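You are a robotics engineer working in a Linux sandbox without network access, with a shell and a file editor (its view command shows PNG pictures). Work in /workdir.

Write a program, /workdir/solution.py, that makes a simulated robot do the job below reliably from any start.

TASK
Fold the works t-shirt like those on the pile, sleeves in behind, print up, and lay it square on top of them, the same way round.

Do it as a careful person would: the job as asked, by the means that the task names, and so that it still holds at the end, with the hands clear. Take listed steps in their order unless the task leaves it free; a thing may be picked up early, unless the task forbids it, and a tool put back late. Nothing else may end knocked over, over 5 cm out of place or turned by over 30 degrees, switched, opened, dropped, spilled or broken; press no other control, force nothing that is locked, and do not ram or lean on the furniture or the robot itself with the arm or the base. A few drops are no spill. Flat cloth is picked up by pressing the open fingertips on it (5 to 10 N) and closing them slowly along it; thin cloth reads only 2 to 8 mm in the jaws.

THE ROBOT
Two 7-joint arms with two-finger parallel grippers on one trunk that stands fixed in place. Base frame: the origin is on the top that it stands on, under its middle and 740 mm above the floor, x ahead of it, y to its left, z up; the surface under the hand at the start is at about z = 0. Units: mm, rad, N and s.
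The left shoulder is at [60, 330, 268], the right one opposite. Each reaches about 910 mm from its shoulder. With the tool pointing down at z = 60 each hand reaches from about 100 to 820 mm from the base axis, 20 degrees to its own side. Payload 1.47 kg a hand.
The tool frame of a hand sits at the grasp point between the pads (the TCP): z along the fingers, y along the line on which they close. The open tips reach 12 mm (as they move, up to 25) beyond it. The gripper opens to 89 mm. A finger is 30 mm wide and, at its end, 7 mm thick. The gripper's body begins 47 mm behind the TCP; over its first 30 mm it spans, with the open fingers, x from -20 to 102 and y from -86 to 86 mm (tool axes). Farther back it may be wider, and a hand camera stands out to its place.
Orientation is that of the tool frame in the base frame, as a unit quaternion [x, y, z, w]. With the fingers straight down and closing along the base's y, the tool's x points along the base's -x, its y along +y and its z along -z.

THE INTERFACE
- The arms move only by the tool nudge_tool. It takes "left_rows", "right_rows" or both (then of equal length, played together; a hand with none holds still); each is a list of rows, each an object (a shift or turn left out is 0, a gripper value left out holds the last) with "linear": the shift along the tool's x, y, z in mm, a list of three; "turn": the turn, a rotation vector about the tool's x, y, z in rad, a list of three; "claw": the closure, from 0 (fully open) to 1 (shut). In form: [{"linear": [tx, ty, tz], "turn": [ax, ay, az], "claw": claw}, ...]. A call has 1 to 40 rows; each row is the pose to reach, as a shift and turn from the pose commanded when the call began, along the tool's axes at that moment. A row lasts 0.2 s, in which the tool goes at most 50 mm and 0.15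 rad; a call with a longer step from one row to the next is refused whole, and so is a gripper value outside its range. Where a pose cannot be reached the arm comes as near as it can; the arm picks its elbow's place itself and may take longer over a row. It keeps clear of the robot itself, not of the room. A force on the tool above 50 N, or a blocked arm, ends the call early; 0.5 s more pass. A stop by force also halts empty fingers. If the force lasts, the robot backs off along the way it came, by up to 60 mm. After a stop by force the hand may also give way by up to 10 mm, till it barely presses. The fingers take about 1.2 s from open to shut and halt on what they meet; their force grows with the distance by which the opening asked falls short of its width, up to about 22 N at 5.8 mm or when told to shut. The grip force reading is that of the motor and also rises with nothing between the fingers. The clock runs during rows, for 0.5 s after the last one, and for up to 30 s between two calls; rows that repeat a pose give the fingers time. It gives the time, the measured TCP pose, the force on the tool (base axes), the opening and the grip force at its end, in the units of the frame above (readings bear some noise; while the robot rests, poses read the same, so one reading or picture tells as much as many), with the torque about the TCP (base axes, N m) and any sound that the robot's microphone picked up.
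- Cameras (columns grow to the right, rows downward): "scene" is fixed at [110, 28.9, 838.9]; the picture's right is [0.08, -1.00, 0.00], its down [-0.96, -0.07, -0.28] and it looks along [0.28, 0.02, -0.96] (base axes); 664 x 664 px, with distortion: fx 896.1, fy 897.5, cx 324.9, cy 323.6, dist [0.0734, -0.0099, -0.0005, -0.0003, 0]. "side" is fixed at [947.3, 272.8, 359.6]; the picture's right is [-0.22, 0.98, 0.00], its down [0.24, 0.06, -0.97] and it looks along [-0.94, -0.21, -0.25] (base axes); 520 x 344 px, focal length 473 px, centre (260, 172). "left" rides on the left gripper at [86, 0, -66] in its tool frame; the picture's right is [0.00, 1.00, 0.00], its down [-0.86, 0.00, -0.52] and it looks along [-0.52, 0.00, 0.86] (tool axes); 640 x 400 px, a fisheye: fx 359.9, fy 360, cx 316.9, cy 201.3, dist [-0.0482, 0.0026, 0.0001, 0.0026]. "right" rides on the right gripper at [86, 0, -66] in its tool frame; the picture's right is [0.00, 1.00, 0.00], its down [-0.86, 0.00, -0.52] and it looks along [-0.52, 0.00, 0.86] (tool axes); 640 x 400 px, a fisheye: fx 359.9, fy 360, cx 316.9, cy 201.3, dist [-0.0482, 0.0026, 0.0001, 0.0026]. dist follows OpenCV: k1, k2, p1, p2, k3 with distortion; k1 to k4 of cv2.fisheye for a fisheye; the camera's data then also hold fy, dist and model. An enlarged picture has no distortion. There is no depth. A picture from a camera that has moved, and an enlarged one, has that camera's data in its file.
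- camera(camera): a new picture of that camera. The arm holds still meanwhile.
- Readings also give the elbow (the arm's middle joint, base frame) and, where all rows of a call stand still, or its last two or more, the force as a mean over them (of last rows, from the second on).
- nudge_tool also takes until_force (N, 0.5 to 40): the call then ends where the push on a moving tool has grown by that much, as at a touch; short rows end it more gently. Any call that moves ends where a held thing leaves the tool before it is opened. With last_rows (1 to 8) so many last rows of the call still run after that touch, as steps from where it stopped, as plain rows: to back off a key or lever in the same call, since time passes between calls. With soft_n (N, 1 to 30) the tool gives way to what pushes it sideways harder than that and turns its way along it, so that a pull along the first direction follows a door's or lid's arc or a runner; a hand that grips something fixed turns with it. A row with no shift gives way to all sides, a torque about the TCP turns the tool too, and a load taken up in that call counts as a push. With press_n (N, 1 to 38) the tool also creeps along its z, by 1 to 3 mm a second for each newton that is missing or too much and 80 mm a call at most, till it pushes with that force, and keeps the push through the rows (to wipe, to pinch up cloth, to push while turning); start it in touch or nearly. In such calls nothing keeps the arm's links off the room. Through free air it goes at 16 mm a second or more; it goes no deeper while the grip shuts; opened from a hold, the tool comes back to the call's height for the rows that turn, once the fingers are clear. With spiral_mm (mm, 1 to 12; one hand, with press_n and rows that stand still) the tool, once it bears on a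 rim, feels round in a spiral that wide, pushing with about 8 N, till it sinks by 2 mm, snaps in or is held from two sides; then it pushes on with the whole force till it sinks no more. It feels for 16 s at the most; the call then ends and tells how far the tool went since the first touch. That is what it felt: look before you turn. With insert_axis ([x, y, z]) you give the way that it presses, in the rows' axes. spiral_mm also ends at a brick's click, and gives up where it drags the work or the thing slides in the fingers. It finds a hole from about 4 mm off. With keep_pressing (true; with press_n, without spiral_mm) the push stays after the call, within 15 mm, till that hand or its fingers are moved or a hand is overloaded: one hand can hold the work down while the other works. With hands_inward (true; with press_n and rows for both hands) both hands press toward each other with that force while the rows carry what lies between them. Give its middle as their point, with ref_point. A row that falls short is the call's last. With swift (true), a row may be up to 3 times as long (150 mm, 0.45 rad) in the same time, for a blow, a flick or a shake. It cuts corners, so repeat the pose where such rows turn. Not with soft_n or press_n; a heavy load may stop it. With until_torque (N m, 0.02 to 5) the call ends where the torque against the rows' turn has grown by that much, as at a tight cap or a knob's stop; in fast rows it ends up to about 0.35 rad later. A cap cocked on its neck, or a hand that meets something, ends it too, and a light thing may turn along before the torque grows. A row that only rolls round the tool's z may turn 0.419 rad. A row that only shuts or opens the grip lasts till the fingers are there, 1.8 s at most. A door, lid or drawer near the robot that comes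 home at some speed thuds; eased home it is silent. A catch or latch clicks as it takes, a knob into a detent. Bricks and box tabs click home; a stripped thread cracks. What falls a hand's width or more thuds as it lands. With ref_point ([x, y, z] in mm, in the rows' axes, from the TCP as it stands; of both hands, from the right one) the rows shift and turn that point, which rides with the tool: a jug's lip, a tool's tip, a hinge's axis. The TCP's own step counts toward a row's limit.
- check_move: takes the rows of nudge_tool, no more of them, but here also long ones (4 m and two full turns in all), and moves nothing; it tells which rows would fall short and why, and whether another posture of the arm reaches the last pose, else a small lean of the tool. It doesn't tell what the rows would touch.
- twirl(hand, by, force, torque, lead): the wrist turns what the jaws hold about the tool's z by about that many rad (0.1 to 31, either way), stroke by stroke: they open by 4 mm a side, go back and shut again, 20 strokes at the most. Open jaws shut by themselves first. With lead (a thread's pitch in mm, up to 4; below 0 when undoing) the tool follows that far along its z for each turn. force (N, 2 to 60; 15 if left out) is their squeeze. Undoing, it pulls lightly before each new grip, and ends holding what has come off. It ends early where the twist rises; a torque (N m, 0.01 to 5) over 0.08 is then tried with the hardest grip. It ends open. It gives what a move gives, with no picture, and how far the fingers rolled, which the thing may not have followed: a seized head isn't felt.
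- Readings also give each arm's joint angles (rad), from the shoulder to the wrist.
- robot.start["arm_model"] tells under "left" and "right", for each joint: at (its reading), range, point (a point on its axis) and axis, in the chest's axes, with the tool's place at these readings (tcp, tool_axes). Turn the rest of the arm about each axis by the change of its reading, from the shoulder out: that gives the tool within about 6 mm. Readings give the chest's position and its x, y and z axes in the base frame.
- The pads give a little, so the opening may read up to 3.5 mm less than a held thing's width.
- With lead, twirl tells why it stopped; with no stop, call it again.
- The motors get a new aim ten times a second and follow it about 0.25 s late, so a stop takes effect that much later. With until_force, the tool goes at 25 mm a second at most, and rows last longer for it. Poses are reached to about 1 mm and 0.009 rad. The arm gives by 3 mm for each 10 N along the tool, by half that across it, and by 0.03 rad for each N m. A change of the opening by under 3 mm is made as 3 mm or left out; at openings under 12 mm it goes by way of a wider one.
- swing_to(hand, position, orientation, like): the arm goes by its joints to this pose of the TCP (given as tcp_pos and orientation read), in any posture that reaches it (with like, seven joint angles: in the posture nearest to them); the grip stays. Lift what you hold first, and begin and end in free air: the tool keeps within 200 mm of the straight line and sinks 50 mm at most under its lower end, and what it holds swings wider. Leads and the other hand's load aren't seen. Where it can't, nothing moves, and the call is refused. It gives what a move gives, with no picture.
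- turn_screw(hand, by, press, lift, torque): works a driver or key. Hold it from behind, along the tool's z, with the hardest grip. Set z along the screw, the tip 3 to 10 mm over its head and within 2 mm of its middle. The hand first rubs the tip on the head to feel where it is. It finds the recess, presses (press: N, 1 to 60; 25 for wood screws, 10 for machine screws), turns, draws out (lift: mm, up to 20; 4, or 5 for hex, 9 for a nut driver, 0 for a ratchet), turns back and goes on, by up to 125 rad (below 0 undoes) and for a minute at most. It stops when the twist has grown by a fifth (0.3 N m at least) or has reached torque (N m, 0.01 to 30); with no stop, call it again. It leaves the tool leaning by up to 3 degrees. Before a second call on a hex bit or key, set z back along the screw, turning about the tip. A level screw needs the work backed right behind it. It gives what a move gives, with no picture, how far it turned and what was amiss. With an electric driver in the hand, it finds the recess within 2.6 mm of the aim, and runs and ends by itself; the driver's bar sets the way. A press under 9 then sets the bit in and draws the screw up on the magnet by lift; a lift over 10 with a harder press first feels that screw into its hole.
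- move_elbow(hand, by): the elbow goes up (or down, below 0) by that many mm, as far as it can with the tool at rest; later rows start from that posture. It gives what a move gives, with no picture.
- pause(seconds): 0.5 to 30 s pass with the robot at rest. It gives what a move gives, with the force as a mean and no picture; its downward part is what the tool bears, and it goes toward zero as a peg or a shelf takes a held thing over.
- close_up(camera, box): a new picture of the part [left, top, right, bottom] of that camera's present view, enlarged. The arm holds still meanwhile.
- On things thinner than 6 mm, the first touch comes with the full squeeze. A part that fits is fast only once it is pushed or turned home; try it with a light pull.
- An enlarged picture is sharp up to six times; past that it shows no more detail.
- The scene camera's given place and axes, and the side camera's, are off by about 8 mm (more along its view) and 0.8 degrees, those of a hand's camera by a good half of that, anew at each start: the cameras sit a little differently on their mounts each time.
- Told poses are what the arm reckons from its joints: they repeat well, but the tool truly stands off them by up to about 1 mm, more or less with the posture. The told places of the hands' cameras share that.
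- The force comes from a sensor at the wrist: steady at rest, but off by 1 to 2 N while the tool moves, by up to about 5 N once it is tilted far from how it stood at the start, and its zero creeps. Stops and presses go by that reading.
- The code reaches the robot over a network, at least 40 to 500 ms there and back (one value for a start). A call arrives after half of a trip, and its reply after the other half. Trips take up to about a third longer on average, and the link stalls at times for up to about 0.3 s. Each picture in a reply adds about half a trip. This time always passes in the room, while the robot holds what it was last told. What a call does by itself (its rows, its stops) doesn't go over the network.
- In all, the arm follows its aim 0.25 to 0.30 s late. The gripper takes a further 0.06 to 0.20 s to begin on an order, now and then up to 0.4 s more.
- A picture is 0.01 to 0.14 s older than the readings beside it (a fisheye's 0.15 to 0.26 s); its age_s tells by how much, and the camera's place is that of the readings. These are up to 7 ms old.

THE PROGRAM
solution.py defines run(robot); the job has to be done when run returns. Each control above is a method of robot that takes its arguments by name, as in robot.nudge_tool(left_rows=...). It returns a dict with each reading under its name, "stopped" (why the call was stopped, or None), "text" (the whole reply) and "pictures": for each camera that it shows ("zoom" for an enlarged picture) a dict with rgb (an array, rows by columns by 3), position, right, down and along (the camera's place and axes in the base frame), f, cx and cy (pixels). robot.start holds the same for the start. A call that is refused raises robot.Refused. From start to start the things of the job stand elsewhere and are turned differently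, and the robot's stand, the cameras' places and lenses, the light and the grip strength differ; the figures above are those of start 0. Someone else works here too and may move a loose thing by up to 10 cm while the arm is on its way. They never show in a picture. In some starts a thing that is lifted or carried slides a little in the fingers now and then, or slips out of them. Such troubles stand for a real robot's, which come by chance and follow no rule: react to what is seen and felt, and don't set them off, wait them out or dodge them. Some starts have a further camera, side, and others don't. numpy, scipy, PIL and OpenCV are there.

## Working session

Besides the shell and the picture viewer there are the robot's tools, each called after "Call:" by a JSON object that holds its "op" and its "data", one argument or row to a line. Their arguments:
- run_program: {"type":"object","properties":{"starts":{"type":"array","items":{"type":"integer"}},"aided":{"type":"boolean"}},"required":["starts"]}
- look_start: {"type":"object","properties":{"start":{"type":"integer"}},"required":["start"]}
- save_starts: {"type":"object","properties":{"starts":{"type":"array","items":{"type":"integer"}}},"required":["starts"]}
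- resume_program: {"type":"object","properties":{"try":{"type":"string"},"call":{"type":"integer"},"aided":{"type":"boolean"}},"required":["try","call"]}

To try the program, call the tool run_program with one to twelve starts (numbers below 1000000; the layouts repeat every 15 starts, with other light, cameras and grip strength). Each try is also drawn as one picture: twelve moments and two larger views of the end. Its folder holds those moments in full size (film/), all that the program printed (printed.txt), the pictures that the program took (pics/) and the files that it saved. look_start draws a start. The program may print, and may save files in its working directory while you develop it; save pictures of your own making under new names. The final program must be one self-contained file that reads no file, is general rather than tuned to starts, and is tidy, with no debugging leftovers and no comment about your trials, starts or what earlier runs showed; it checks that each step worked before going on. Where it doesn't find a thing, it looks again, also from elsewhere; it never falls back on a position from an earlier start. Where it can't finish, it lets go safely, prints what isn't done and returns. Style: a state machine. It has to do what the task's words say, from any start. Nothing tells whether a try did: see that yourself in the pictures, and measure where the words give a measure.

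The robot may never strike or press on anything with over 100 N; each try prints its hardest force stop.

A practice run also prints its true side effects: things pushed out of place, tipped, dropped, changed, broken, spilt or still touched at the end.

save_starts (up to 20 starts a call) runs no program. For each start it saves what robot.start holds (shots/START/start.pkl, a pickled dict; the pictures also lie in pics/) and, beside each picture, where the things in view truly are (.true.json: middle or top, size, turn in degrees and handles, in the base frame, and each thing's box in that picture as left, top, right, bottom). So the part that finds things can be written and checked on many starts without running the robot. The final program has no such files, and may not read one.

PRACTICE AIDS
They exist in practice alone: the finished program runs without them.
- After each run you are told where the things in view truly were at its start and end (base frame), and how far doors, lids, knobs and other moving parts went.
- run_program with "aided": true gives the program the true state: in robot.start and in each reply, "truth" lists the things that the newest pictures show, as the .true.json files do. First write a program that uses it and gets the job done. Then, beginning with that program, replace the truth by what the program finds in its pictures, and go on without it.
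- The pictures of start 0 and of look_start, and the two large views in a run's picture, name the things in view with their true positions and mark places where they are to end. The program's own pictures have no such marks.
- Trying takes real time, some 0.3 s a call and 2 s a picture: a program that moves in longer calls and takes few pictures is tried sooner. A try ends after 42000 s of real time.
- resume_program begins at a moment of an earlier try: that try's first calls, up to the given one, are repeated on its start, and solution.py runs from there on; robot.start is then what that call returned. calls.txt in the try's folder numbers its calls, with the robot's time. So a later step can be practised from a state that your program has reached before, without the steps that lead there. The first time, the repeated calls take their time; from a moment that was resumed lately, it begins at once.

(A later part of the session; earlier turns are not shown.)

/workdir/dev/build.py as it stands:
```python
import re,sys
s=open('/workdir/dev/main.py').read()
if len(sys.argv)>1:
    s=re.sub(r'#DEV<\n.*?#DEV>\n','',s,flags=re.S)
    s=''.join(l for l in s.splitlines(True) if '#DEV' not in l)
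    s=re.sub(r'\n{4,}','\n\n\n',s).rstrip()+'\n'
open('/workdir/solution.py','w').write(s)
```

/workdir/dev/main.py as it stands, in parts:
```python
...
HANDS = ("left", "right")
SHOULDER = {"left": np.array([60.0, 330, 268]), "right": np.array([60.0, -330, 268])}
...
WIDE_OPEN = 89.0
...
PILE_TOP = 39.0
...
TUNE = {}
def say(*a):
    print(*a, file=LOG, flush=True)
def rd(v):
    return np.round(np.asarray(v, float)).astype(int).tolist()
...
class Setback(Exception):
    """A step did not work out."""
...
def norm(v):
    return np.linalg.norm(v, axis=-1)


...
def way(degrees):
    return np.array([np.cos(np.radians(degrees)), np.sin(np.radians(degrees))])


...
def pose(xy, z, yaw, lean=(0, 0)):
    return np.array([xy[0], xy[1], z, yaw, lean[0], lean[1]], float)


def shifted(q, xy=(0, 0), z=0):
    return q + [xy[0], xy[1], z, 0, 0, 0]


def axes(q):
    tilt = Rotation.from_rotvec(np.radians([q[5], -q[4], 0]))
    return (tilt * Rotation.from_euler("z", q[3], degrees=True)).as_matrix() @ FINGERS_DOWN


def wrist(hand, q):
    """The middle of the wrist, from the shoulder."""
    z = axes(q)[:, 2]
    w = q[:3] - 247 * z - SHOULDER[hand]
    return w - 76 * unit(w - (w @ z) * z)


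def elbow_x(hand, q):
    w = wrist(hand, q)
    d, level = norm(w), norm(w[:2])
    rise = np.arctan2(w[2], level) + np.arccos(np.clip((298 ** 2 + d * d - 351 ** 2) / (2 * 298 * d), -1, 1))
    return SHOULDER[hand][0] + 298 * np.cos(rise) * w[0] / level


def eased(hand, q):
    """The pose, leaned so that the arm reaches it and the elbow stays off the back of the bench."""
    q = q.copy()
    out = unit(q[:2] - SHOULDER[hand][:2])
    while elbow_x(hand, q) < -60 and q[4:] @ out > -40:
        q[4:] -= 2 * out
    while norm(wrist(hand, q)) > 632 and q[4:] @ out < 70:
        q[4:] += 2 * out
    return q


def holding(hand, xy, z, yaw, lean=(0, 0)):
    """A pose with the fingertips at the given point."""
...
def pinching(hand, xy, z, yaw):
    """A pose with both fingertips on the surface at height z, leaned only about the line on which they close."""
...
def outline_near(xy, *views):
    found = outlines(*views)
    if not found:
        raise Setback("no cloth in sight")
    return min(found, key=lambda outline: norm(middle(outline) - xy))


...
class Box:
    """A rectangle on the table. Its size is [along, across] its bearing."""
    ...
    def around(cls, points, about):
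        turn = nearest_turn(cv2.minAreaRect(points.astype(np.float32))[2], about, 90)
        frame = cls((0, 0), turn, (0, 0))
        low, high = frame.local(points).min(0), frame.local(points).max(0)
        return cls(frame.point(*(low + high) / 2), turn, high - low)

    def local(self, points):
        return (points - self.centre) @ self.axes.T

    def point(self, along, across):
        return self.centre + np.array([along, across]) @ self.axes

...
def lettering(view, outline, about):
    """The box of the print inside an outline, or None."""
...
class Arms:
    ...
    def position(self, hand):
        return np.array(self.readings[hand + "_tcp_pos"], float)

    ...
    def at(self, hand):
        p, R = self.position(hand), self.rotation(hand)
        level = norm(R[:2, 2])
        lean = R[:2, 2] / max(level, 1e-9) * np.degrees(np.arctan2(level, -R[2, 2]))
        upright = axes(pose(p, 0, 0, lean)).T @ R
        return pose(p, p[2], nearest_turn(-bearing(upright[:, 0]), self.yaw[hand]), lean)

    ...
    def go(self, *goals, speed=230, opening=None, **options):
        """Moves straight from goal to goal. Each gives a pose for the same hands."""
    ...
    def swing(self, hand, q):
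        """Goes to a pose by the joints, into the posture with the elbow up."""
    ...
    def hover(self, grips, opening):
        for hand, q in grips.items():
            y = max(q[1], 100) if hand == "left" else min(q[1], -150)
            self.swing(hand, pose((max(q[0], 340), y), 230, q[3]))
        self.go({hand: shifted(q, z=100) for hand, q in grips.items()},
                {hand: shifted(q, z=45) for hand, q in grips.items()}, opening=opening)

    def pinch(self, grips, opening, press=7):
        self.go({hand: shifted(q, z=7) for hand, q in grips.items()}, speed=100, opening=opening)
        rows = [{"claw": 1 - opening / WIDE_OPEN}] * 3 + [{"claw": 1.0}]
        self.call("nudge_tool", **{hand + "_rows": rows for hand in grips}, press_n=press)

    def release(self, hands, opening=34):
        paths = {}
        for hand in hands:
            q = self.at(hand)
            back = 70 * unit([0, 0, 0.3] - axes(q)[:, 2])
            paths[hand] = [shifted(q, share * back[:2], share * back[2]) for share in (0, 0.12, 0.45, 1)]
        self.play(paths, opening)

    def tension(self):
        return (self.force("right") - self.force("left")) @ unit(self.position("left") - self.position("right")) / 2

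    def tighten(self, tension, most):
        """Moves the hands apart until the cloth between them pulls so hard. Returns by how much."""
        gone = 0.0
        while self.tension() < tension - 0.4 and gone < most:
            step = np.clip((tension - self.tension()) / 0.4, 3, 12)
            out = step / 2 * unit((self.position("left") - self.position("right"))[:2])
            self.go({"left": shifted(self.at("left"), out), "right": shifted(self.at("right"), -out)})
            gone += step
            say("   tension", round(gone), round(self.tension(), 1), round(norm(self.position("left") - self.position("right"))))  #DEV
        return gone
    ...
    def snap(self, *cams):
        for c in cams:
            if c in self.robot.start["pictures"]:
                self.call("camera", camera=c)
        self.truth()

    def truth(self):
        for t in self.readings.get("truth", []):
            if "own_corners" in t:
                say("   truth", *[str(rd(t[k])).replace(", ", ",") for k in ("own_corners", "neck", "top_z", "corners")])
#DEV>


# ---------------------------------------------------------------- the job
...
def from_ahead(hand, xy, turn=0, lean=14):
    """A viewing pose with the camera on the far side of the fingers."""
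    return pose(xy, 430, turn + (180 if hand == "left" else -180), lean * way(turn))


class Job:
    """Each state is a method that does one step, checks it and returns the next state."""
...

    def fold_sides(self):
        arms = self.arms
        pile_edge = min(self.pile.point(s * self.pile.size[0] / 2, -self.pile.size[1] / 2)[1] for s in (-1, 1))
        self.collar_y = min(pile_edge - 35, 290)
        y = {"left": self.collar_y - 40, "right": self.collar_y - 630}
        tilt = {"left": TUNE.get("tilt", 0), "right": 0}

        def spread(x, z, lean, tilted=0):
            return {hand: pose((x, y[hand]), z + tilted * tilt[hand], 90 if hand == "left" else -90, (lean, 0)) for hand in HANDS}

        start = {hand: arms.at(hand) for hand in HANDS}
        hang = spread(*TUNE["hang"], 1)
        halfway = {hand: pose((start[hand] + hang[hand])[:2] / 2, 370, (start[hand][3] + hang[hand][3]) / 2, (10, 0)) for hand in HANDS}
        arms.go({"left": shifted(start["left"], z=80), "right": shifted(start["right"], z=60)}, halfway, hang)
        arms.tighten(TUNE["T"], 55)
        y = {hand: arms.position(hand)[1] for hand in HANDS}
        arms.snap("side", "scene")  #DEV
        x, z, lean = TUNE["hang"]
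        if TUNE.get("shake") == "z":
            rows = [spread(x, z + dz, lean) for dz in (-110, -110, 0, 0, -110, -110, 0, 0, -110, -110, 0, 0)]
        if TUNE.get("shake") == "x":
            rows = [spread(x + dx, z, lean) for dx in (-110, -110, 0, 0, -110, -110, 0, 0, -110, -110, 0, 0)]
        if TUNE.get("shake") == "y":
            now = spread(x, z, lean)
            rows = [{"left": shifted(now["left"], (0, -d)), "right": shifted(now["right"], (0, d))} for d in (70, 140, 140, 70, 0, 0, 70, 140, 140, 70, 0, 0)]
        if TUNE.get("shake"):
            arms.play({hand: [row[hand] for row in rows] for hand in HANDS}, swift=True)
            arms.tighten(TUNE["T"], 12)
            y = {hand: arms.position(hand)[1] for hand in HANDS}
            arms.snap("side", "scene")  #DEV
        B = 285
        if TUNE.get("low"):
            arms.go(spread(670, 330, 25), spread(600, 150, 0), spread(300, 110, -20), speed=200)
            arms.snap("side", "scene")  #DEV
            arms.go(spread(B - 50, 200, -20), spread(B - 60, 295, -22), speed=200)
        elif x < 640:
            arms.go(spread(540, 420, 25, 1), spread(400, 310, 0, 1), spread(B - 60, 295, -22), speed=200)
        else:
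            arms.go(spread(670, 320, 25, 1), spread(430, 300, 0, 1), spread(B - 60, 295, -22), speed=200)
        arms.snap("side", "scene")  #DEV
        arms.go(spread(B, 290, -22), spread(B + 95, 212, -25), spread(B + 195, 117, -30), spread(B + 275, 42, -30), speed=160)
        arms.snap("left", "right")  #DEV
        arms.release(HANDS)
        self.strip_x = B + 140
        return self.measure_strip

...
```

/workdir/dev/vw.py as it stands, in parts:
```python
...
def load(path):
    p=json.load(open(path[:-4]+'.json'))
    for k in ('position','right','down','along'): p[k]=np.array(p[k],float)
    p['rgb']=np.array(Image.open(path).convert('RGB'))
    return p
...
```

View /workdir/pics/v.png

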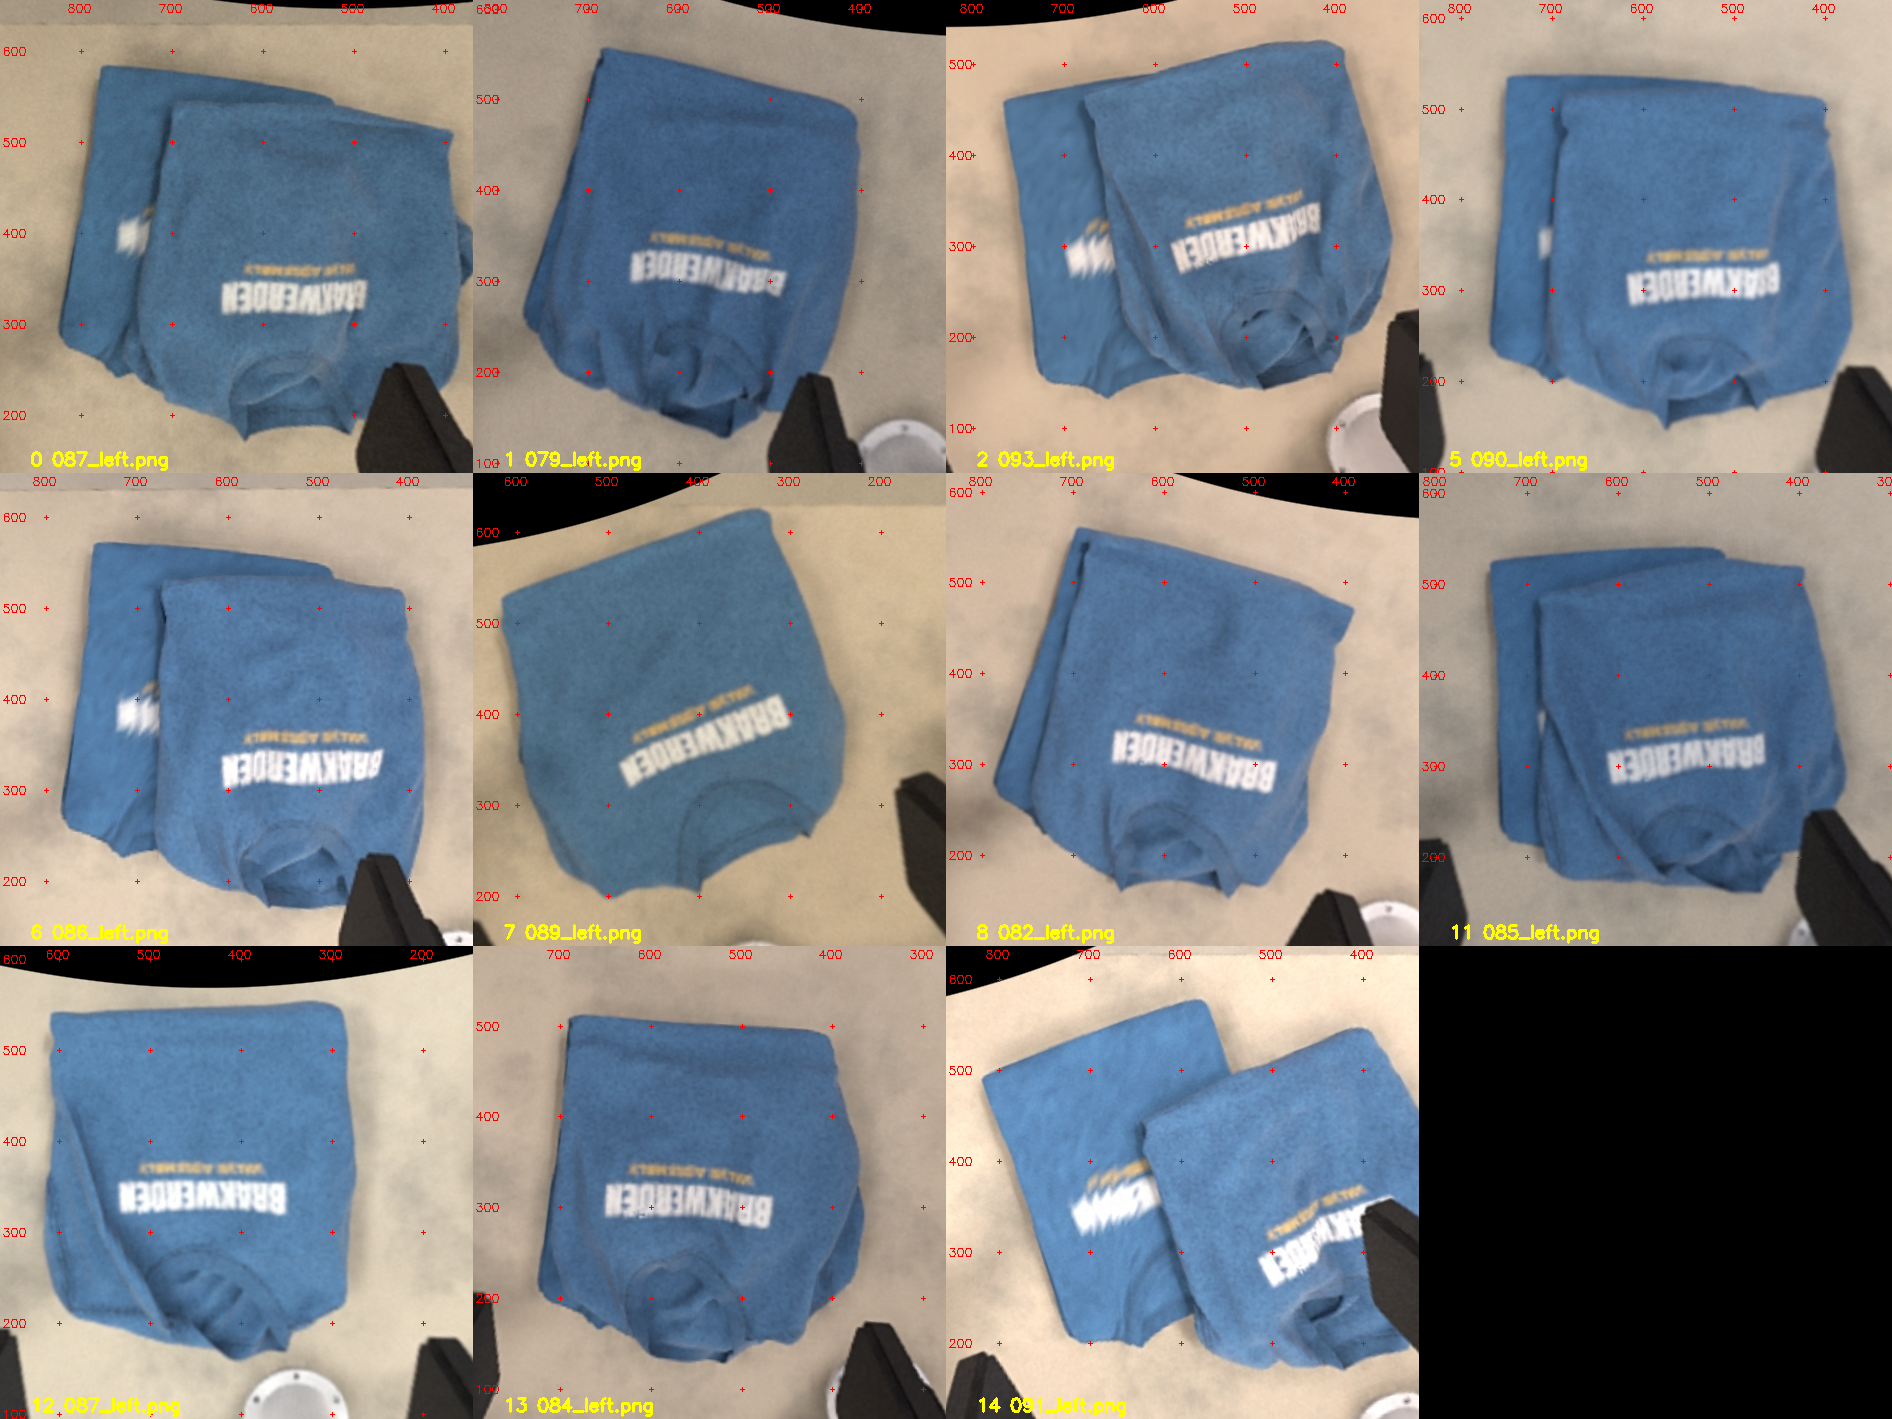

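```bash
cd /workdir; cat runs/012_start14/printed.txt | head -30; echo; cat shots/14/pics/*scene.true.json | head -c 2500; echo; grep -n "truth\|==" runs/012_start0/log.txt | cut -c1-260; which gcc g++ clang; nproc; python3 -c "import numba" 
```

```text
{"time_s": 0.0, "things": [{"name": "blue works t-shirt", "centre": [332.0, 46.0, 12.0], "corners": [[192.0, -200.0, 15.0], [632.0, -156.0, 10.0], [558.0, 267.0, 2.0], [171.0, 351.0, 7.0]], "top_z": 56.0, "own_corners": [[632.0, -156.0, 10.0], [558.0, 267.0, 2.0], [171.0, 351.0, 7.0], [212.0, -177.0, 40.0]], "lies_open": 0.56, "neck": [183.0, 53.0, 2.0], "box": [-21, 151, 530, 670]}]}
2:== survey
10:== take_shirt
15:   truth [[611,-99,10],[572,330,2],[193,444,7],[191,-84,40]] [181,147,2] 56 [[169,-106,15],[611,-99,10],[572,330,2],[193,444,7]]
18:== fold_sides
42:   truth [[672,-373,110],[694,-353,367],[716,187,275],[653,148,-22]] [707,267,325] 466 [[668,-372,122],[704,-359,434],[713,287,406],[687,291,399]]
44:   truth [[286,-373,2],[219,-357,184],[252,187,85],[413,147,2]] [204,287,156] 289 [[196,-367,214],[299,-373,2],[413,147,2],[195,307,84]]
46:   truth [[332,-361,2],[458,-351,2],[399,182,16],[452,145,1]] [427,287,2] 35 [[273,-357,14],[548,-376,20],[550,280,25],[272,269,6]]
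48:== measure_strip
52:   truth [[332,-361,2],[461,-348,2],[398,180,15],[453,143,1]] [427,287,2] 33 [[270,-357,12],[563,-365,2],[551,272,6],[273,269,6]]
54:== take_strip
58:   truth [[332,-361,2],[461,-348,2],[398,180,15],[453,143,1]] [427,287,2] 33 [[270,-357,12],[563,-365,2],[551,272,6],[273,269,6]]
61:== lay_on_pile
77:   truth [[178,412,119],[197,649,123],[186,656,127],[154,477,136]] [130,548,47] 435 [[208,407,141],[210,757,115],[168,744,330],[98,387,140]]
79:   truth [[302,396,3],[290,639,44],[278,650,40],[266,463,3]] [164,549,9] 86 [[507,387,33],[529,704,60],[263,752,46],[204,401,19]]
83:== draw_onto_pile
85:   truth [[301,396,3],[290,638,43],[278,650,40],[265,463,3]] [163,550,7] 76 [[511,389,21],[543,696,58],[263,752,45],[204,401,18]]
89:   truth [[301,396,3],[290,638,43],[278,650,40],[265,463,3]] [163,550,7] 76 [[511,389,21],[543,696,58],[263,752,45],[204,401,18]]
93:   truth [[314,396,2],[300,668,41],[325,721,57],[283,495,8]] [229,616,60] 80 [[509,440,14],[523,790,48],[301,813,43],[307,392,11]]
97:   truth [[314,396,2],[299,667,41],[325,719,56],[283,495,8]] [229,614,60] 79 [[534,462,37],[523,787,47],[301,812,44],[307,393,11]]
2which: no gcc in (/usr/local/sbin:/usr/local/bin:/usr/sbin:/usr/bin:/sbin:/bin)
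which: no g++ in (/usr/local/sbin:/usr/local/bin:/usr/sbin:/usr/bin:/sbin:/bin)
which: no clang in (/usr/local/sbin:/usr/local/bin:/usr/sbin:/usr/bin:/sbin:/bin)
Traceback (most recent call last):
  File "<string>", line 1, in <module>
    import numba
ModuleNotFoundError: No module named 'numba'
```

```bash
cd /workdir; sed -n '/== take_shirt/,/== draw/p' runs/012_start0/log.txt | grep -v truth | cut -c1-170 | grep -v "tension" | head -70
```

```text
== take_shirt
grips [573, 327] [198, 452] [11, 8] [576, 222] [168, 240]
#13 swing 20/72 |[340,240,230,180,-2,1] F[-0.2,0.2,0.2] w88.9 |[380,-220,430,-180,14,0] F[0.0,-0.2,0.2] w88.9   
#14 swing 25/85 |[340,240,230,180,-2,1] F[-0.4,0.3,-0.1] w88.9 |[572,-150,230,-349,0,0] F[-0.1,-0.1,0.0] w88.9   
#15 nudge 28/93 |[172,241,72,180,-20,0] F[-1.0,0.0,0.5] w35.9 |[573,222,73,10,20,4] F[0.2,-0.8,-0.2] w35.9   
#18 nudge 30/121 |[172,240,35,180,-20,0] F[-0.9,0.0,0.7] w35.9 |[573,221,35,11,20,4] F[0.0,-0.8,0.3] w36.3   
#19 nudge 32/229 |[172,239,31,180,-20,0] F[-1.1,-0.9,7.3] w3.5 |[578,223,31,11,20,4] F[-0.7,-1.3,6.5] w3.1   
== fold_sides
#20 nudge 36/482 |[662,250,465,90,55,0] F[1.1,-1.8,0.5] w3.1 |[660,-340,466,-90,55,0] F[-0.4,-1.2,-1.7] w2.7   
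#21 nudge 37/516 |[661,253,466,90,54,0] F[0.9,-1.8,0.2] w3.1 |[660,-342,466,-90,55,0] F[-0.1,-1.4,-1.0] w2.7   
#22 nudge 38/551 |[661,257,466,90,54,0] F[0.8,-2.0,0.3] w3.1 |[661,-345,466,-90,55,0] F[-0.5,-1.3,-1.3] w2.7   
#23 nudge 39/583 |[661,260,465,90,54,0] F[1.0,-2.0,0.1] w3.1 |[659,-349,466,-90,55,0] F[-0.2,-1.1,-1.2] w2.7   
#24 nudge 40/617 |[661,264,465,90,55,0] F[1.0,-2.3,0.4] w3.1 |[660,-353,467,-90,55,0] F[-0.6,-1.0,-1.0] w2.7   
#25 nudge 41/651 |[662,266,466,90,54,0] F[0.7,-2.5,0.5] w3.1 |[660,-356,466,-90,55,0] F[-0.6,-0.7,-1.1] w2.7   
#26 nudge 42/687 |[662,268,465,90,54,0] F[0.9,-2.6,0.2] w3.1 |[659,-357,466,-90,55,0] F[-0.5,-0.9,-1.2] w2.7   
#27 nudge 43/725 |[661,272,466,90,55,0] F[0.9,-3.1,0.4] w3.1 |[660,-360,467,-90,55,0] F[-0.3,-0.3,-1.1] w2.7   
#28 nudge 44/757 |[661,273,465,90,54,0] F[1.2,-3.3,0.5] w3.1 |[660,-362,467,-90,55,0] F[-0.4,-0.3,-1.2] w2.7   
#29 nudge 44/793 |[661,276,465,90,54,0] F[0.8,-3.4,0.4] w3.1 |[660,-364,466,-90,55,0] F[-0.2,0.1,-1.1] w2.7   
#30 nudge 45/826 |[661,277,465,90,55,0] F[0.6,-4.0,0.5] w3.1 |[660,-365,467,-90,55,0] F[-0.5,0.4,-1.3] w2.7   
#31 nudge 46/862 |[661,278,465,90,55,0] F[0.8,-3.7,0.2] w3.1 |[660,-367,467,-90,55,0] F[-0.3,0.8,-1.2] w2.7   
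#34 nudge 51/1067 |[226,278,294,90,-31,3] F[-1.2,-2.0,0.2] w2.7 |[224,-367,297,-90,-32,2] F[-1.5,3.3,-1.7] w2.7   
#37 nudge 55/1266 |[560,278,43,90,-30,0] F[-0.9,-1.2,0.8] w2.7 |[559,-367,39,-90,-30,0] F[-1.6,2.4,-1.2] w2.7   
#40 nudge 58/1372 |[587,279,106,90,-30,0] F[-1.0,0.0,0.4] w33.9 |[587,-367,103,-90,-30,0] F[-1.5,1.0,-1.2] w33.5   
== measure_strip
#41 nudge 60/1381 |[482,278,260,90,0,0] F[0.0,-0.1,0.0] w88.9 |[481,-368,261,-90,0,0] F[-0.3,0.0,-0.5] w88.9   
#42 swing 64/1393 |[425,160,430,180,14,0] F[0.3,0.1,0.1] w88.9 |[481,-368,261,-90,0,0] F[-0.2,-0.1,-0.4] w88.9   
#43 swing 68/1406 |[425,160,430,180,14,0] F[0.2,-0.1,0.3] w88.9 |[425,-230,430,-180,14,0] F[-0.1,-0.2,-0.1] w88.9   
strip Box([422, -35] -90.0 [674, 306]) Box([422, -63] -89.5 [0, 300]) widths [292, 298, 302, 302, 306, 300, 298, 296, 292] print Box([430, 136] -87.7 [56, 183]) [-198, 10
== take_strip
#47 swing 71/1419 |[549,100,230,181,0,0] F[-0.3,0.3,0.3] w88.9 |[425,-230,430,-180,14,0] F[-0.1,-0.3,-0.2] w88.9   
#48 swing 72/1426 |[549,100,230,181,0,0] F[-0.3,0.1,0.2] w88.9 |[340,-150,229,-179,0,0] F[-0.1,0.2,-0.2] w88.9   
#49 nudge 74/1432 |[549,-61,72,181,0,0] F[-0.7,0.3,0.6] w55.0 |[294,-63,72,-180,0,0] F[-0.2,0.4,-0.4] w55.0   
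#52 nudge 76/1463 |[549,-62,34,180,0,0] F[-0.2,0.0,-0.1] w55.0 |[294,-65,34,-179,0,0] F[0.2,0.3,0.2] w55.0   
#53 nudge 79/1683 |[551,-63,28,180,0,0] F[-1.0,1.0,7.8] w3.9 |[295,-62,31,-179,1,1] F[0.2,0.8,6.5] w5.5   
== lay_on_pile
place Box([348, 559] -7.0 [354, 285])
#54 nudge 82/1804 |[548,0,218,180,0,0] F[-0.5,0.0,-0.3] w3.9 |[293,-5,222,-180,0,0] F[0.2,0.4,-1.0] w5.1   
#55 nudge 82/1845 |[550,0,219,180,0,0] F[-0.6,0.0,-0.3] w3.9 |[291,-5,222,-180,0,0] F[0.1,0.2,-0.9] w5.1   
#56 nudge 83/1882 |[552,0,219,180,0,0] F[-0.6,0.2,-0.3] w3.9 |[289,-6,221,-180,0,0] F[0.5,0.2,-0.9] w5.1   
#57 nudge 84/1922 |[555,0,218,180,0,0] F[-0.7,0.0,-0.5] w3.9 |[287,-6,222,-180,0,0] F[0.0,0.2,-0.7] w5.1   
#58 nudge 85/1963 |[556,0,218,180,0,0] F[-0.6,0.2,-0.6] w3.9 |[286,-5,222,-180,0,0] F[0.5,0.1,-0.9] w5.1   
#59 nudge 86/2006 |[558,0,218,180,0,0] F[-1.1,0.2,-0.6] w3.9 |[284,-5,222,-180,0,0] F[0.8,0.4,-0.7] w5.1   
#60 nudge 87/2046 |[560,0,218,180,0,0] F[-1.4,0.4,-0.4] w3.9 |[282,-5,222,-180,0,0] F[0.7,-0.1,-0.6] w5.1   
#61 nudge 94/2386 |[194,715,436,263,-25,3] F[-1.6,-0.6,-0.5] w3.9 |[161,426,429,-97,-19,47] F[-1.8,1.9,-1.2] w4.7   
#65 nudge 100/2682 |[539,676,83,263,-25,3] F[-1.8,-1.3,0.3] w3.9 |[493,382,75,-97,6,54] F[-1.2,1.4,-0.1] w4.7   
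#67 nudge 103/2785 |[561,674,149,263,-25,3] F[-1.2,0.1,-0.2] w33.9 |[487,335,126,-97,6,54] F[-1.3,0.3,-0.1] w33.5   
#68 nudge 106/2793 |[562,674,209,263,-22,5] F[-1.1,0.0,-0.3] w88.9 |[480,119,249,-90,0,25] F[-0.5,0.5,0.2] w88.5   
#69 swing 108/2803 |[562,674,209,263,-22,5] F[-1.3,0.0,-0.2] w88.9 |[430,-100,260,-90,0,0] F[0.0,0.1,-0.7] w88.5   
== draw_onto_pile
```

```bash
cd /workdir
cp dev/main.py dev/main12.py; python3 - <<'E'
import pickle,json,glob
s=pickle.load(open('shots/14/start.pkl','rb'))
for h in ('left','right'):
    m=s['arm_model'][h]
    print(h,{k:v for k,v in m.items() if k!='joints'} if isinstance(m,dict) else '')
    for j in (m['joints'] if isinstance(m,dict) and 'joints' in m else m): print(j)
for f in glob.glob('runs/012_start14/pics/*.true.json')[:2]+glob.glob('shots/3/pics/*.true.json'):
    for t in json.load(open(f))['things']:
        if 'own_corners' not in t: print(f,t)
E
cat dev/fake2.py dev/fake.py
```

```text
left {'at': [1.33937, -0.70145, -0.74421, 2.12005, -0.45256, 1.57673, -2.41903], 'range': [[-3.05433, 3.05433], [-2.02458, 2.05949], [-3.05433, 3.05433], [-0.05236, 3.15905], [-3.05433, 3.05433], [-1.65806, 3.10669], [-3.05433, 3.05433]], 'point': [[60.0, 330.0, 0.0], [60.0, 330.0, 0.0], [16.6, 514.0, 223.9], [58.0, 493.5, 248.8], [336.8, 292.5, 320.6], [336.8, 292.5, 320.6], [393.8, 242.1, 223.6]], 'axis': [[0.0, 0.0, -1.0], [0.9733, 0.2294, 0.0], [0.148, -0.6281, -0.7639], [0.5974, 0.6724, -0.4371], [-0.7496, 0.6619, -0.0062], [0.6619, 0.7496, 0.0001], [-0.0002, 0.0001, 1.0]], 'slides': [False, False, False, False, False, False, False], 'tcp': [393.9, 242.1, 73.8], 'tool_axes': [[-1.0, 0.0007, -0.0002], [0.0007, 1.0, -0.0001], [0.0002, -0.0001, -1.0]]}
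at
range
point
axis
slides
tcp
tool_axes
right {'at': [0.68434, -0.20892, -0.00977, 2.09963, -0.00209, 1.2514, -2.46563], 'range': [[-3.05433, 3.05433], [-2.02458, 2.05949], [-3.05433, 3.05433], [-0.05236, 3.15905], [-3.05433, 3.05433], [-1.65806, 3.10669], [-3.05433, 3.05433]], 'point': [[60.0, -330.0, 0.0], [60.0, -330.0, 0.0], [12.9, -368.4, 286.7], [53.0, -336.4, 297.6], [325.9, -118.0, 263.4], [325.9, -118.0, 263.4], [385.2, -70.5, 166.4]], 'axis': [[0.0, 0.0, 1.0], [-0.6321, 0.7749, 0.0], [-0.1607, -0.1311, 0.9783], [-0.6246, 0.7809, 0.002], [0.7409, 0.5934, -0.3145], [-0.6251, 0.7805, 0.0001], [-0.0005, -0.0003, -1.0]], 'slides': [False, False, False, False, False, False, False], 'tcp': [385.1, -70.6, 16.6], 'tool_axes': [[-1.0, 0.0006, 0.0005], [0.0006, 1.0, -0.0003], [-0.0005, -0.0003, -1.0]]}
at
range
point
axis
slides
tcp
tool_axes
shots/3/pics/000_side.true.json {'name': 'folded works t-shirt', 'centre': [366.0, 401.0, 29.0], 'size': [286.0, 372.0, 20.0], 'yaw': 98.0, 'tilt': 0, 'foot_top_z': [20.0, 39.0], 'box': [295, 183, 458, 232]}
shots/3/pics/000_scene.true.json {'name': 'folded works t-shirt', 'centre': [366.0, 401.0, 29.0], 'size': [286.0, 372.0, 20.0], 'yaw': 98.0, 'tilt': 0, 'foot_top_z': [20.0, 39.0], 'box': [654, 389, 668, 452]}
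shots/3/pics/000_right.true.json {'name': 'folded works t-shirt', 'centre': [366.0, 401.0, 29.0], 'size': [286.0, 372.0, 20.0], 'yaw': 98.0, 'tilt': 0, 'foot_top_z': [20.0, 39.0], 'box': [592, 1, 704, 225]}
shots/3/pics/000_left.true.json {'name': 'folded works t-shirt', 'centre': [366.0, 401.0, 29.0], 'size': [286.0, 372.0, 20.0], 'yaw': 98.0, 'tilt': 0, 'foot_top_z': [20.0, 39.0], 'box': [441, -173, 704, 167]}
"""Kinematic stand-in with drawn pictures: python3 fake2.py START"""
import sys, runpy, numpy as np, cv2, glob, json
from fake import Fake, PILES
from scipy.spatial.transform import Rotation as Rot
import vw
G=runpy.run_path('/workdir/solution.py')
class Fake2(Fake):
    def __init__(s,n):
        super().__init__(n); s.n=n; s.opened=0; s.shut=False
        s.start['pictures']={k:v for k,v in s.start['pictures'].items() if k in('left','right')}
        s.real={h:[vw.load(f) for f in vw.pics(11,n,h)] for h in ('left','right')}
        v=vw.ortho(s.real['left'][3],6,(-100,800),(-900,1100),2.0).copy(); b=v.astype(float); m=((b[...,2]-b[...,0])/(b[...,2]+b[...,0]+20)>.1).astype(np.uint8)
        c=max(cv2.findContours(m,cv2.RETR_EXTERNAL,cv2.CHAIN_APPROX_NONE)[0],key=cv2.contourArea); s.shirt=c
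    def nudge_tool(s,**k):
        r=super().nudge_tool(**k)
        if 'press_n' in k: s.opened+=1; s.y=s.cur['left_tcp_pos'][1]
        if s.opened==1 and s.cur['left_grip_width']<10: s.y=s.cur['left_tcp_pos'][1]
        d=np.array(s.cur['left_tcp_pos'])-s.cur['right_tcp_pos']; L=np.linalg.norm(d)
        T=max(0,(L-(605 if s.opened==1 else 236))*.4); s.cur['left_wrist_force']=list(-T*d/L); s.cur['right_wrist_force']=list(T*d/L)
        for h in ('left','right'):
            if k.get(h+'_rows'):
                R=Rot.from_quat(s.cur[h+'_orientation']).as_matrix(); z=R[:,2]; w=np.array(s.cur[h+'_tcp_pos'])-247*z-G['SHOULDER'][h]; w=w-76*G['unit'](w-(w@z)*z)
                if np.linalg.norm(w)>640: print('far',h,np.round(s.cur[h+'_tcp_pos']),np.linalg.norm(w).round())
        return dict(s.cur)
    def camera(s,camera):
        im=np.zeros((450,1000,3),np.uint8); im[:]=(200,175,150)
        def rect(c,t,L,W,col):
            a=G['way'](t); l=G['way'](t+90); p=np.array([c+i*L/2*a+j*W/2*l for i,j in((1,1),(1,-1),(-1,-1),(-1,1))])
            cv2.fillPoly(im,[np.int32(([800,1100]-p)[:,::-1]/2)],col)
        P=PILES[s.n]; pc=np.array(P[:2],float); rect(pc,P[2]-90,355*.935,280*.935,(60,100,150)); rect(pc,P[2]-90,50,180,(230,230,230))
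        if s.opened==0: cv2.fillPoly(im,[s.shirt],(60,100,150))
        if s.opened==1: rect(np.array([425,s.y+35-330]),90,660,280,(60,100,150)); rect(np.array([425,s.y+35-170]),90,50,180,(230,230,230))
        R=Rot.from_quat(s.cur[camera+'_orientation']).as_matrix(); p=np.array(s.cur[camera+'_tcp_pos'])
        pic=dict(position=p+R@[86,0,-66],right=R@[0,1,0],down=R@[-.856,0,-.517],along=R@[-.517,0,.856],f=360,fy=360,cx=320,cy=200,dist=[0,0,0,0],model='fisheye')
        u,v=np.meshgrid((np.arange(640)-320)/360,(np.arange(400)-200)/360); t=np.hypot(u,v)+1e-9
        d=np.dstack([u*np.sin(t)/t,v*np.sin(t)/t,np.cos(t)])@G['camera_frame'](pic).T
        X=pic['position']+d*(-pic['position'][2]/np.minimum(d[...,2:],-1e-3))
        pic['rgb']=cv2.remap(im,((1100-X[...,1])/2).astype(np.float32),((800-X[...,0])/2).astype(np.float32),cv2.INTER_LINEAR)
        return dict(s.cur,pictures={camera:pic})
if __name__=='__main__':
    for n in sys.argv[1:]:
        print('=====',n); runpy.run_path('/workdir/solution.py')['run'](Fake2(int(n))); print(*[l[:200] for l in open('log.txt') if l.split()[0] in('place','grips')], open('log.txt').readlines()[-1][:50].strip())
"""Kinematic stand-in for syntax checks: python3 fake.py START"""
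import sys, pickle, json, glob, numpy as np, runpy
from scipy.spatial.transform import Rotation as Rot
PILES=[[397,670,82],[350,607,75],[311,610,99],[366,401,98],[335,588,88],[360,627,88],[389,631,84],[406,429,107],[361,620,73],[342,466,92],[358,479,79],[363,599,94],[355,446,90],[328,576,85],[377,639,110]]
class Fake:
    class Refused(Exception): pass
    def __init__(s, n):
        s.start = pickle.load(open(f'/workdir/shots/{n}/start.pkl','rb'))
        th={}
        for f in glob.glob(f'/workdir/shots/{n}/pics/*.true.json'):
            for t in json.load(open(f))['things']: th[tuple(t['centre'])]=t
        s.start['truth']=list(th.values())+[dict(centre=PILES[n][:2]+[30],yaw=PILES[n][2],size=1)]; s.cur=dict(s.start)
    def nudge_tool(s, left_rows=None, right_rows=None, **kw):
        json.dumps([left_rows,right_rows,kw])
        if left_rows and right_rows: assert len(left_rows)==len(right_rows)
        for h,rows in (('left',left_rows),('right',right_rows)):
            if not rows: continue
            assert len(rows)<=40
            p0=np.array(s.cur[h+'_tcp_pos']); R0=Rot.from_quat(s.cur[h+'_orientation'])
            pp,pr=np.zeros(3),Rot.identity(); k=3 if kw.get('swift') else 1
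            for r in rows:
                l=np.array(r.get('linear',[0,0,0]),float); t=Rot.from_rotvec(r.get('turn',[0,0,0]))
                w=(pr.inv()*t).as_rotvec()
                assert np.linalg.norm(l-pp)<=50*k and (np.linalg.norm(w)<=.15*k or np.linalg.norm(w[:2])<1e-3 and np.linalg.norm(l-pp)<.1 and abs(w[2])<.419),(h,l-pp,w)
                pp,pr=l,t
                if 'claw' in r: assert 0<=r['claw']<=1; s.cur[h+'_grip_width']=max(4.5,89*(1-r['claw']))
            s.cur[h+'_tcp_pos']=(p0+R0.apply(pp)).tolist(); s.cur[h+'_orientation']=(R0*pr).as_quat().tolist()
        s.cur['time_s']+=.7+.2*len(left_rows or right_rows)
        return dict(s.cur)
    def camera(s,camera):
        if camera=='right' and abs(s.cur['right_tcp_pos'][2]-440)<.01 and STAGES:
            s.cur['truth']=[dict(STAGES.pop(0),top_z=9)]+[t for t in s.cur['truth'] if 'size' in t]
        return dict(s.cur)
    def swing_to(s,hand,position,orientation,like):
        assert abs(like[6])<3.06,(hand,like)
        s.cur[hand+'_tcp_pos']=position; s.cur[hand+'_orientation']=orientation; return dict(s.cur)
    def pause(s,seconds): return dict(s.cur)
    def check_move(s,**k): return dict(s.cur,text='every row is in reach')
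if __name__=='__main__':
    for n in sys.argv[1:]:
        D=lambda hn,hp,neck: dict(own_corners=[hn,hp,[0,0],[0,0]],neck=neck,corners=[[0,0]])
        n=int(n)
        if n in (9,10,12): STAGES=[D([410,-470],[490,-470],[450,185])]*3
        elif n in (4,8): STAGES=[D([200,-470],[595,-485],[350,185])]+[D([410,-470],[490,-470],[450,185])]*3
        elif n in (2,6): STAGES=[D([595,-470],[310,-470],[347,185])]*3
        else: STAGES=[D([610,200],[200,200],[362,-460])]+[D([490,200],[410,200],[450,-460])]*3
        print('=====',n); runpy.run_path('/workdir/solution.py')['run'](Fake(int(n))); print(*[l[:150] for l in open('log.txt') if 'risk' in l or 's3' in l], open('log.txt').readlines()[-2][:30])
```

```bash
cd /workdir/dev; python3 - <<'E'
s=open('main.py').read()
s=s.replace('''    while elbow_x(hand, q) < -60 and q[4:] @ out > -40:
        q[4:] -= 2 * out
    while norm(wrist(hand, q)) > 632 and q[4:] @ out < 70:
        q[4:] += 2 * out
''','''    while elbow_x(hand, q) < -60 and q[4:] @ out > -40:
        q[4:] -= out
    while norm(wrist(hand, q)) > 632 and q[4:] @ out < 110:
        q[4:] += out
''')
s=s.replace("step = np.clip((tension - self.tension()) / 0.4, 3, 12)","step = np.clip((tension - self.tension()) / 0.14, 6, 18)")
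a=s.index("    def fold_sides(self):")
s=s[:a]+'''    def fold_sides(self):
        arms = self.arms
        pile_edge = min(self.pile.point(s * self.pile.size[0] / 2, -self.pile.size[1] / 2)[1] for s in (-1, 1))
        self.collar_y = min(pile_edge - 40, 215)
        y = {"left": self.collar_y - 22, "right": self.collar_y - 647}
        tilt = {"left": TUNE.get("tilt", 0), "right": 0}

        def spread(x, z, lean, tilted=0):
            return {hand: pose((x, y[hand]), z + tilted * tilt[hand], 90 if hand == "left" else -90, (lean, 0)) for hand in HANDS}

        start = {hand: arms.at(hand) for hand in HANDS}
        hang = spread(660, 470, 55, 1)
        halfway = {hand: pose((start[hand] + hang[hand])[:2] / 2, 370, (start[hand][3] + hang[hand][3]) / 2, (10, 0)) for hand in HANDS}
        arms.go({"left": shifted(start["left"], z=80), "right": shifted(start["right"], z=60)}, halfway, hang)
        arms.tighten(TUNE["T"], 30)
        y = {hand: arms.position(hand)[1] for hand in HANDS}
        B = 295
        if TUNE.get("low"):
            arms.go(spread(670, 330, 25), spread(600, 150, 0), spread(310, 110, -20), spread(B - 50, 200, -20), spread(B - 60, 280, -22), speed=200)
        else:
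            arms.go(spread(670, 320, 25, 1), spread(430, 285, 0, 1), spread(B - 60, 280, -22), speed=200)
        arms.go(spread(B, 275, -22), spread(B + 90, 202, -25), spread(B + 185, 112, -30), spread(B + 260, 42, -30), speed=160)
        arms.release(HANDS)
        self.strip_x = B + 130
        return self.measure_strip

    def measure_strip(self):
        arms = self.arms
        arms.go({hand: pose((480, arms.position(hand)[1]), 260, arms.at(hand)[3]) for hand in HANDS}, opening=WIDE_OPEN)
        arms.swing("left", from_ahead("left", (self.strip_x, self.collar_y - 130)))
        arms.swing("right", from_ahead("right", (self.strip_x, self.collar_y - 520)))
        views = [self.view(hand, 10) for hand in HANDS]
        arms.snap("side")  #DEV
        outline = outline_near((self.strip_x, self.collar_y - 330), *views)
        strip = Box.around(outline, -90)
        points = strip.local(outline)
        points[:, 0] += strip.size[0] / 2
        stations = np.arange(70, 560, 20)
        edges = np.array([np.percentile(points[abs(points[:, 0] - v) < 10, 1], [15, 85]) for v in stations])
        width = np.median(np.diff(edges))
        right, left = np.mean(edges[stations < 140], axis=0)
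        self.shoulders = {}
        for hand, u in (("left", left - TUNE["inset"]), ("right", right + TUNE["inset"])):
            v = points[abs(points[:, 1] - u) < 3, 0].min()
            self.shoulders[hand] = strip.point(v + TUNE["deep"] - strip.size[0] / 2, u)
            say("shoulder", hand, rd([v, u]))  #DEV
        self.strip = strip
        letters = lettering(views[0], outline, -90)
        say("strip", strip, "widths", rd(np.diff(edges)[::3, 0]), "print", letters, letters and rd(strip.local(letters.centre)))  #DEV
        if not (600 < strip.size[0] < 720 and 220 < width < 340):
            raise Setback("the sides are not folded")
        return self.fetch_pile

    def look_at_pile(self):
        self.arms.swing("left", from_ahead("left", self.pile.centre, self.pile.turn, 22))
        self.pile = Box.around(outline_near(self.pile.centre, self.view("left", 34)), 0)
        self.arms.truth()  #DEV
        say("pile", self.pile)  #DEV

    def push_pile(self, goal):
        """Slides the pile sideways with both open fingertips against its lowest shirt."""
        arms, pile = self.arms, self.pile
        shift = goal - pile.centre
        side = np.sign(pile.axes[1] @ shift)
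        normal = side * pile.axes[1]
        touch = pile.centre - shift * pile.size[1] / 2 / (shift @ normal) - 20 * normal
        q = pose(touch, 21, pile.turn + 180 - 90 * side, 20 * normal)
        arms.swing("left", shifted(q, -45 * normal, 170))
        arms.go({"left": shifted(q, -40 * normal, 60)}, {"left": shifted(q, -25 * normal)}, opening=WIDE_OPEN)
        arms.go({"left": q}, {"left": shifted(q, shift)}, speed=90)
        arms.snap("left", "side")  #DEV
        arms.go({"left": shifted(q, shift - 30 * normal, 10)}, {"left": shifted(q, shift - 45 * normal, 170)})
        self.pile = Box(goal, pile.turn, pile.size)

    def laying_place(self):
        """The place nearest to the pile where both hands can lay the shirt."""
        length, width = self.pile.size
        base, shoulder = SHOULDER["left"][:2], SHOULDER["right"][:2]
        shifts = [far * way(self.pile.turn - 90 + slant) for far in range(0, 400, 10) for slant in sorted(range(-20, 21, 5), key=abs)]
        for shift in shifts:
            place = Box(self.pile.centre + shift, self.pile.turn, self.pile.size)
            in_reach = norm(place.point(length / 2 + TUNE["over"], -120) - shoulder) < 880 and norm(place.point(-length / 2, -120) - shoulder) < 740
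            off_base = min(norm(place.point(-length / 2, across) - base) for across in np.linspace(-width, width, 9) / 2)
            if in_reach and off_base > 95:
                return place
        raise Setback("the pile is out of reach")

    def fetch_pile(self):
        self.home = self.pile
        place = self.laying_place()
        say("place", place)  #DEV
        self.top = PILE_TOP
        if TUNE.get("table"):
            self.pile, self.top = Box((410, 60), 0, self.pile.size), 0
        elif TUNE.get("dry"):
            self.pile = place
        elif norm(place.centre - self.pile.centre) > 0:
            self.push_pile(place.centre)
            self.look_at_pile()
        return self.take_shoulders

    def take_shoulders(self):
        arms, turn = self.arms, self.strip.turn
        self.yaws = {"left": 270, "right": -90} if not TUNE.get("across") else {"left": 180, "right": -180}
        grips = {hand: pinching(hand, self.shoulders[hand], 3 + 70 * TUNE.get("dry", 0), turn + self.yaws[hand]) for hand in HANDS}
        arms.hover(grips, TUNE["open"])
        arms.snap("left", "right")  #DEV
        if TUNE.get("dry"): return self.lay_on_pile  #DEV
        arms.pinch(grips, TUNE["open"])
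        if min(arms.width(hand) for hand in HANDS) < 1:
            raise Setback("a pinch came up empty")
        return self.lay_on_pile

    def lay_on_pile(self):
        arms, pile = self.arms, self.pile
        start = (self.shoulders["left"] + self.shoulders["right"]) / 2
        half = norm(self.shoulders["left"] - start) + TUNE["wider"] / 2
        L, over, drag = 363, TUNE["over"], TUNE["drag"]
        grip = 28 + TUNE["deep"]

        def pair(xy, turn, z, lean=0):
            across = half * way(turn + 90)
            return {"left": holding("left", xy + across, z, turn + self.yaws["left"], max(lean, 0) * way(turn)),
                    "right": holding("right", xy - across, z, turn + self.yaws["right"], min(lean, 0) * way(turn) + (0, 15))}

        def over_pile(s, h, lean=0):
            return pair(pile.point(s - L / 2, 0), pile.turn, self.top + h, lean)

        hang = 672 - grip
        first = pile.point(64 - drag - L / 2, 0)
        turn = self.strip.turn
        arms.go(pair(start, turn, 90), pair(start + (0, -30), turn, 240), pair(start + (0, -40), turn + 15, 400), pair(start + (-10, -30), turn + 35, 540),
                pair((0.7 * start + 0.3 * first), -30, hang + self.top + 25), pair((0.35 * start + 0.65 * first), -10, hang + self.top + 25),
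                over_pile(64 - drag, hang + 20), speed=TUNE["speed"])
        arms.snap("side", "scene")  #DEV
        total = hang + 80
        arms.go(over_pile(64 - drag + 20, hang - 30), over_pile(174, total - 174), over_pile(280, total - 280), over_pile(L + over, total - L - over), speed=TUNE["speed"])
        arms.snap("side", "scene")  #DEV
        back = L - grip + 10
        arms.go(over_pile(L - 20, back - 25), over_pile(L - 115, back - 115), over_pile(L - 215, back - 213, TUNE["lean"]), over_pile(grip, 14, TUNE["lean"]), speed=160)
        arms.snap("side", "left")  #DEV
        arms.release(HANDS, TUNE["open"] * 0.8)
        arms.go({"left": shifted(arms.at("left"), (40, 0), 70), "right": shifted(arms.at("right"), (60, -60), 70)}, opening=WIDE_OPEN)
        arms.swing("right", pose((430, -200), 300, -90, (0, 0)))
        return self.return_pile

    def look_at_packet(self):
        self.arms.swing("left", from_ahead("left", self.pile.centre, self.pile.turn, 22))
        view = self.view("left", self.top + 18)
        outline = outline_near(self.pile.centre, view)
        letters = lettering(view, outline, 0)
        self.arms.snap("side")  #DEV
        say("packet", Box.around(outline, 0), "print", letters, letters and rd(self.pile.local(letters.centre)))  #DEV

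    def return_pile(self):
#DEV<
        if TUNE.get("dry"):
            self.pile = self.home
            self.push_pile(self.home.centre + 100 * way(self.home.turn + 90 + TUNE["dry"] * TUNE.get("slant", 0)))
            self.look_at_pile()
            self.push_pile(self.home.centre)
            self.look_at_pile()
            return None
#DEV>
        self.look_at_packet()
        if not TUNE.get("table") and norm(self.home.centre - self.pile.centre) > 10:
            self.push_pile(self.home.centre)
            self.look_at_packet()
        return None


def run(robot):
    job = Job(robot)
#DEV<
    t = [t for t in robot.start["truth"] if "own_corners" in t][0]
    TUNE.update(cuff=216, T=3, inset=20, deep=22, open=55, over=30, drag=40, wider=6, speed=200, lean=15)
    TUNE.update(VARIANTS[LAYOUTS.index((int(t["centre"][0]), int(t["centre"][1])))])
    say(TUNE)
    if TUNE.get("dry"):
        job.strip = Box((425, -120), -90, (672, 282))
        job.shoulders = {"left": job.strip.point(-286, 121), "right": job.strip.point(-286, -121)}
        job.take_shirt = job.fetch_pile
#DEV>
    state = job.survey
    try:
        while state:
            say("==", state.__name__)  #DEV
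            state = state()
    except Setback as setback:
        print(f"Not done: {setback}")
        say("SETBACK", setback)  #DEV
        job.arms.snap("side", "scene")  #DEV
#DEV<
LAYOUTS = [(329,128),(327,36),(319,43),(308,-146),(333,86),(345,77),(343,70),(320,-158),(348,75),(325,-90),(342,-59),(326,44),(309,-99),(317,69),(332,46)]
VARIANTS = {n: dict(dry=1, slant=[0, 20, -20][n % 3], lean=[15, -15][n % 2]) for n in range(15)}
VARIANTS[5].update(table=1); VARIANTS[6].update(across=1); VARIANTS[12].update(across=1)
#DEV>
'''
s=s.replace('''                say("   truth", *[str(rd(t[k])).replace(", ", ",") for k in ("own_corners", "neck", "top_z", "corners")])
''','''                say("   truth", *[str(rd(t[k])).replace(", ", ",") for k in ("own_corners", "neck", "top_z", "corners")])
            elif "yaw" in t:
                say("   tpile", rd(t["centre"]), t["yaw"])
''')
open('main.py','w').write(s)
E
python3 build.py; python3 fake2.py 0 1 2 3 5 6 7 8 11 12 13 14 2>&1 | tail -60
```

```text
===== 0
place Box([376, 492] -8.0 [312, 248])
 pile Box([402, 671] -7.9 [312, 248])
===== 1
place Box([321, 481] -15.0 [314, 248])
 pile Box([355, 607] -15.0 [314, 248])
===== 2
place Box([314, 511] 9.0 [313, 247])
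 pile Box([316, 612] 9.0 [313, 247])
===== 3
place Box([366, 402] 7.9 [300, 245])
 pile Box([369, 402] 7.8 [308, 245])
===== 5
place Box([361, 507] -1.8 [315, 248])
 pile Box([365, 628] -1.8 [313, 248])
===== 6
place Box([378, 492] -6.2 [314, 247])
 pile Box([394, 632] -6.1 [314, 247])
===== 7
place Box([415, 401] 17.1 [314, 246])
 pile Box([411, 431] 17.1 [313, 246])
===== 8
place Box([322, 476] -16.9 [311, 246])
 pile Box([366, 620] -16.9 [311, 246])
===== 11
place Box([350, 511] 3.8 [312, 248])
 pile Box([368, 600] 3.8 [312, 248])
===== 12
place Box([361, 446] 0.0 [310, 244])
 pile Box([361, 447] 0.0 [310, 246])
===== 13
place Box([326, 506] -5.2 [312, 247])
 pile Box([333, 577] -5.2 [312, 247])
===== 14
place Box([381, 410] 20.0 [313, 246])
 pile Box([382, 641] 20.0 [313, 246])
```

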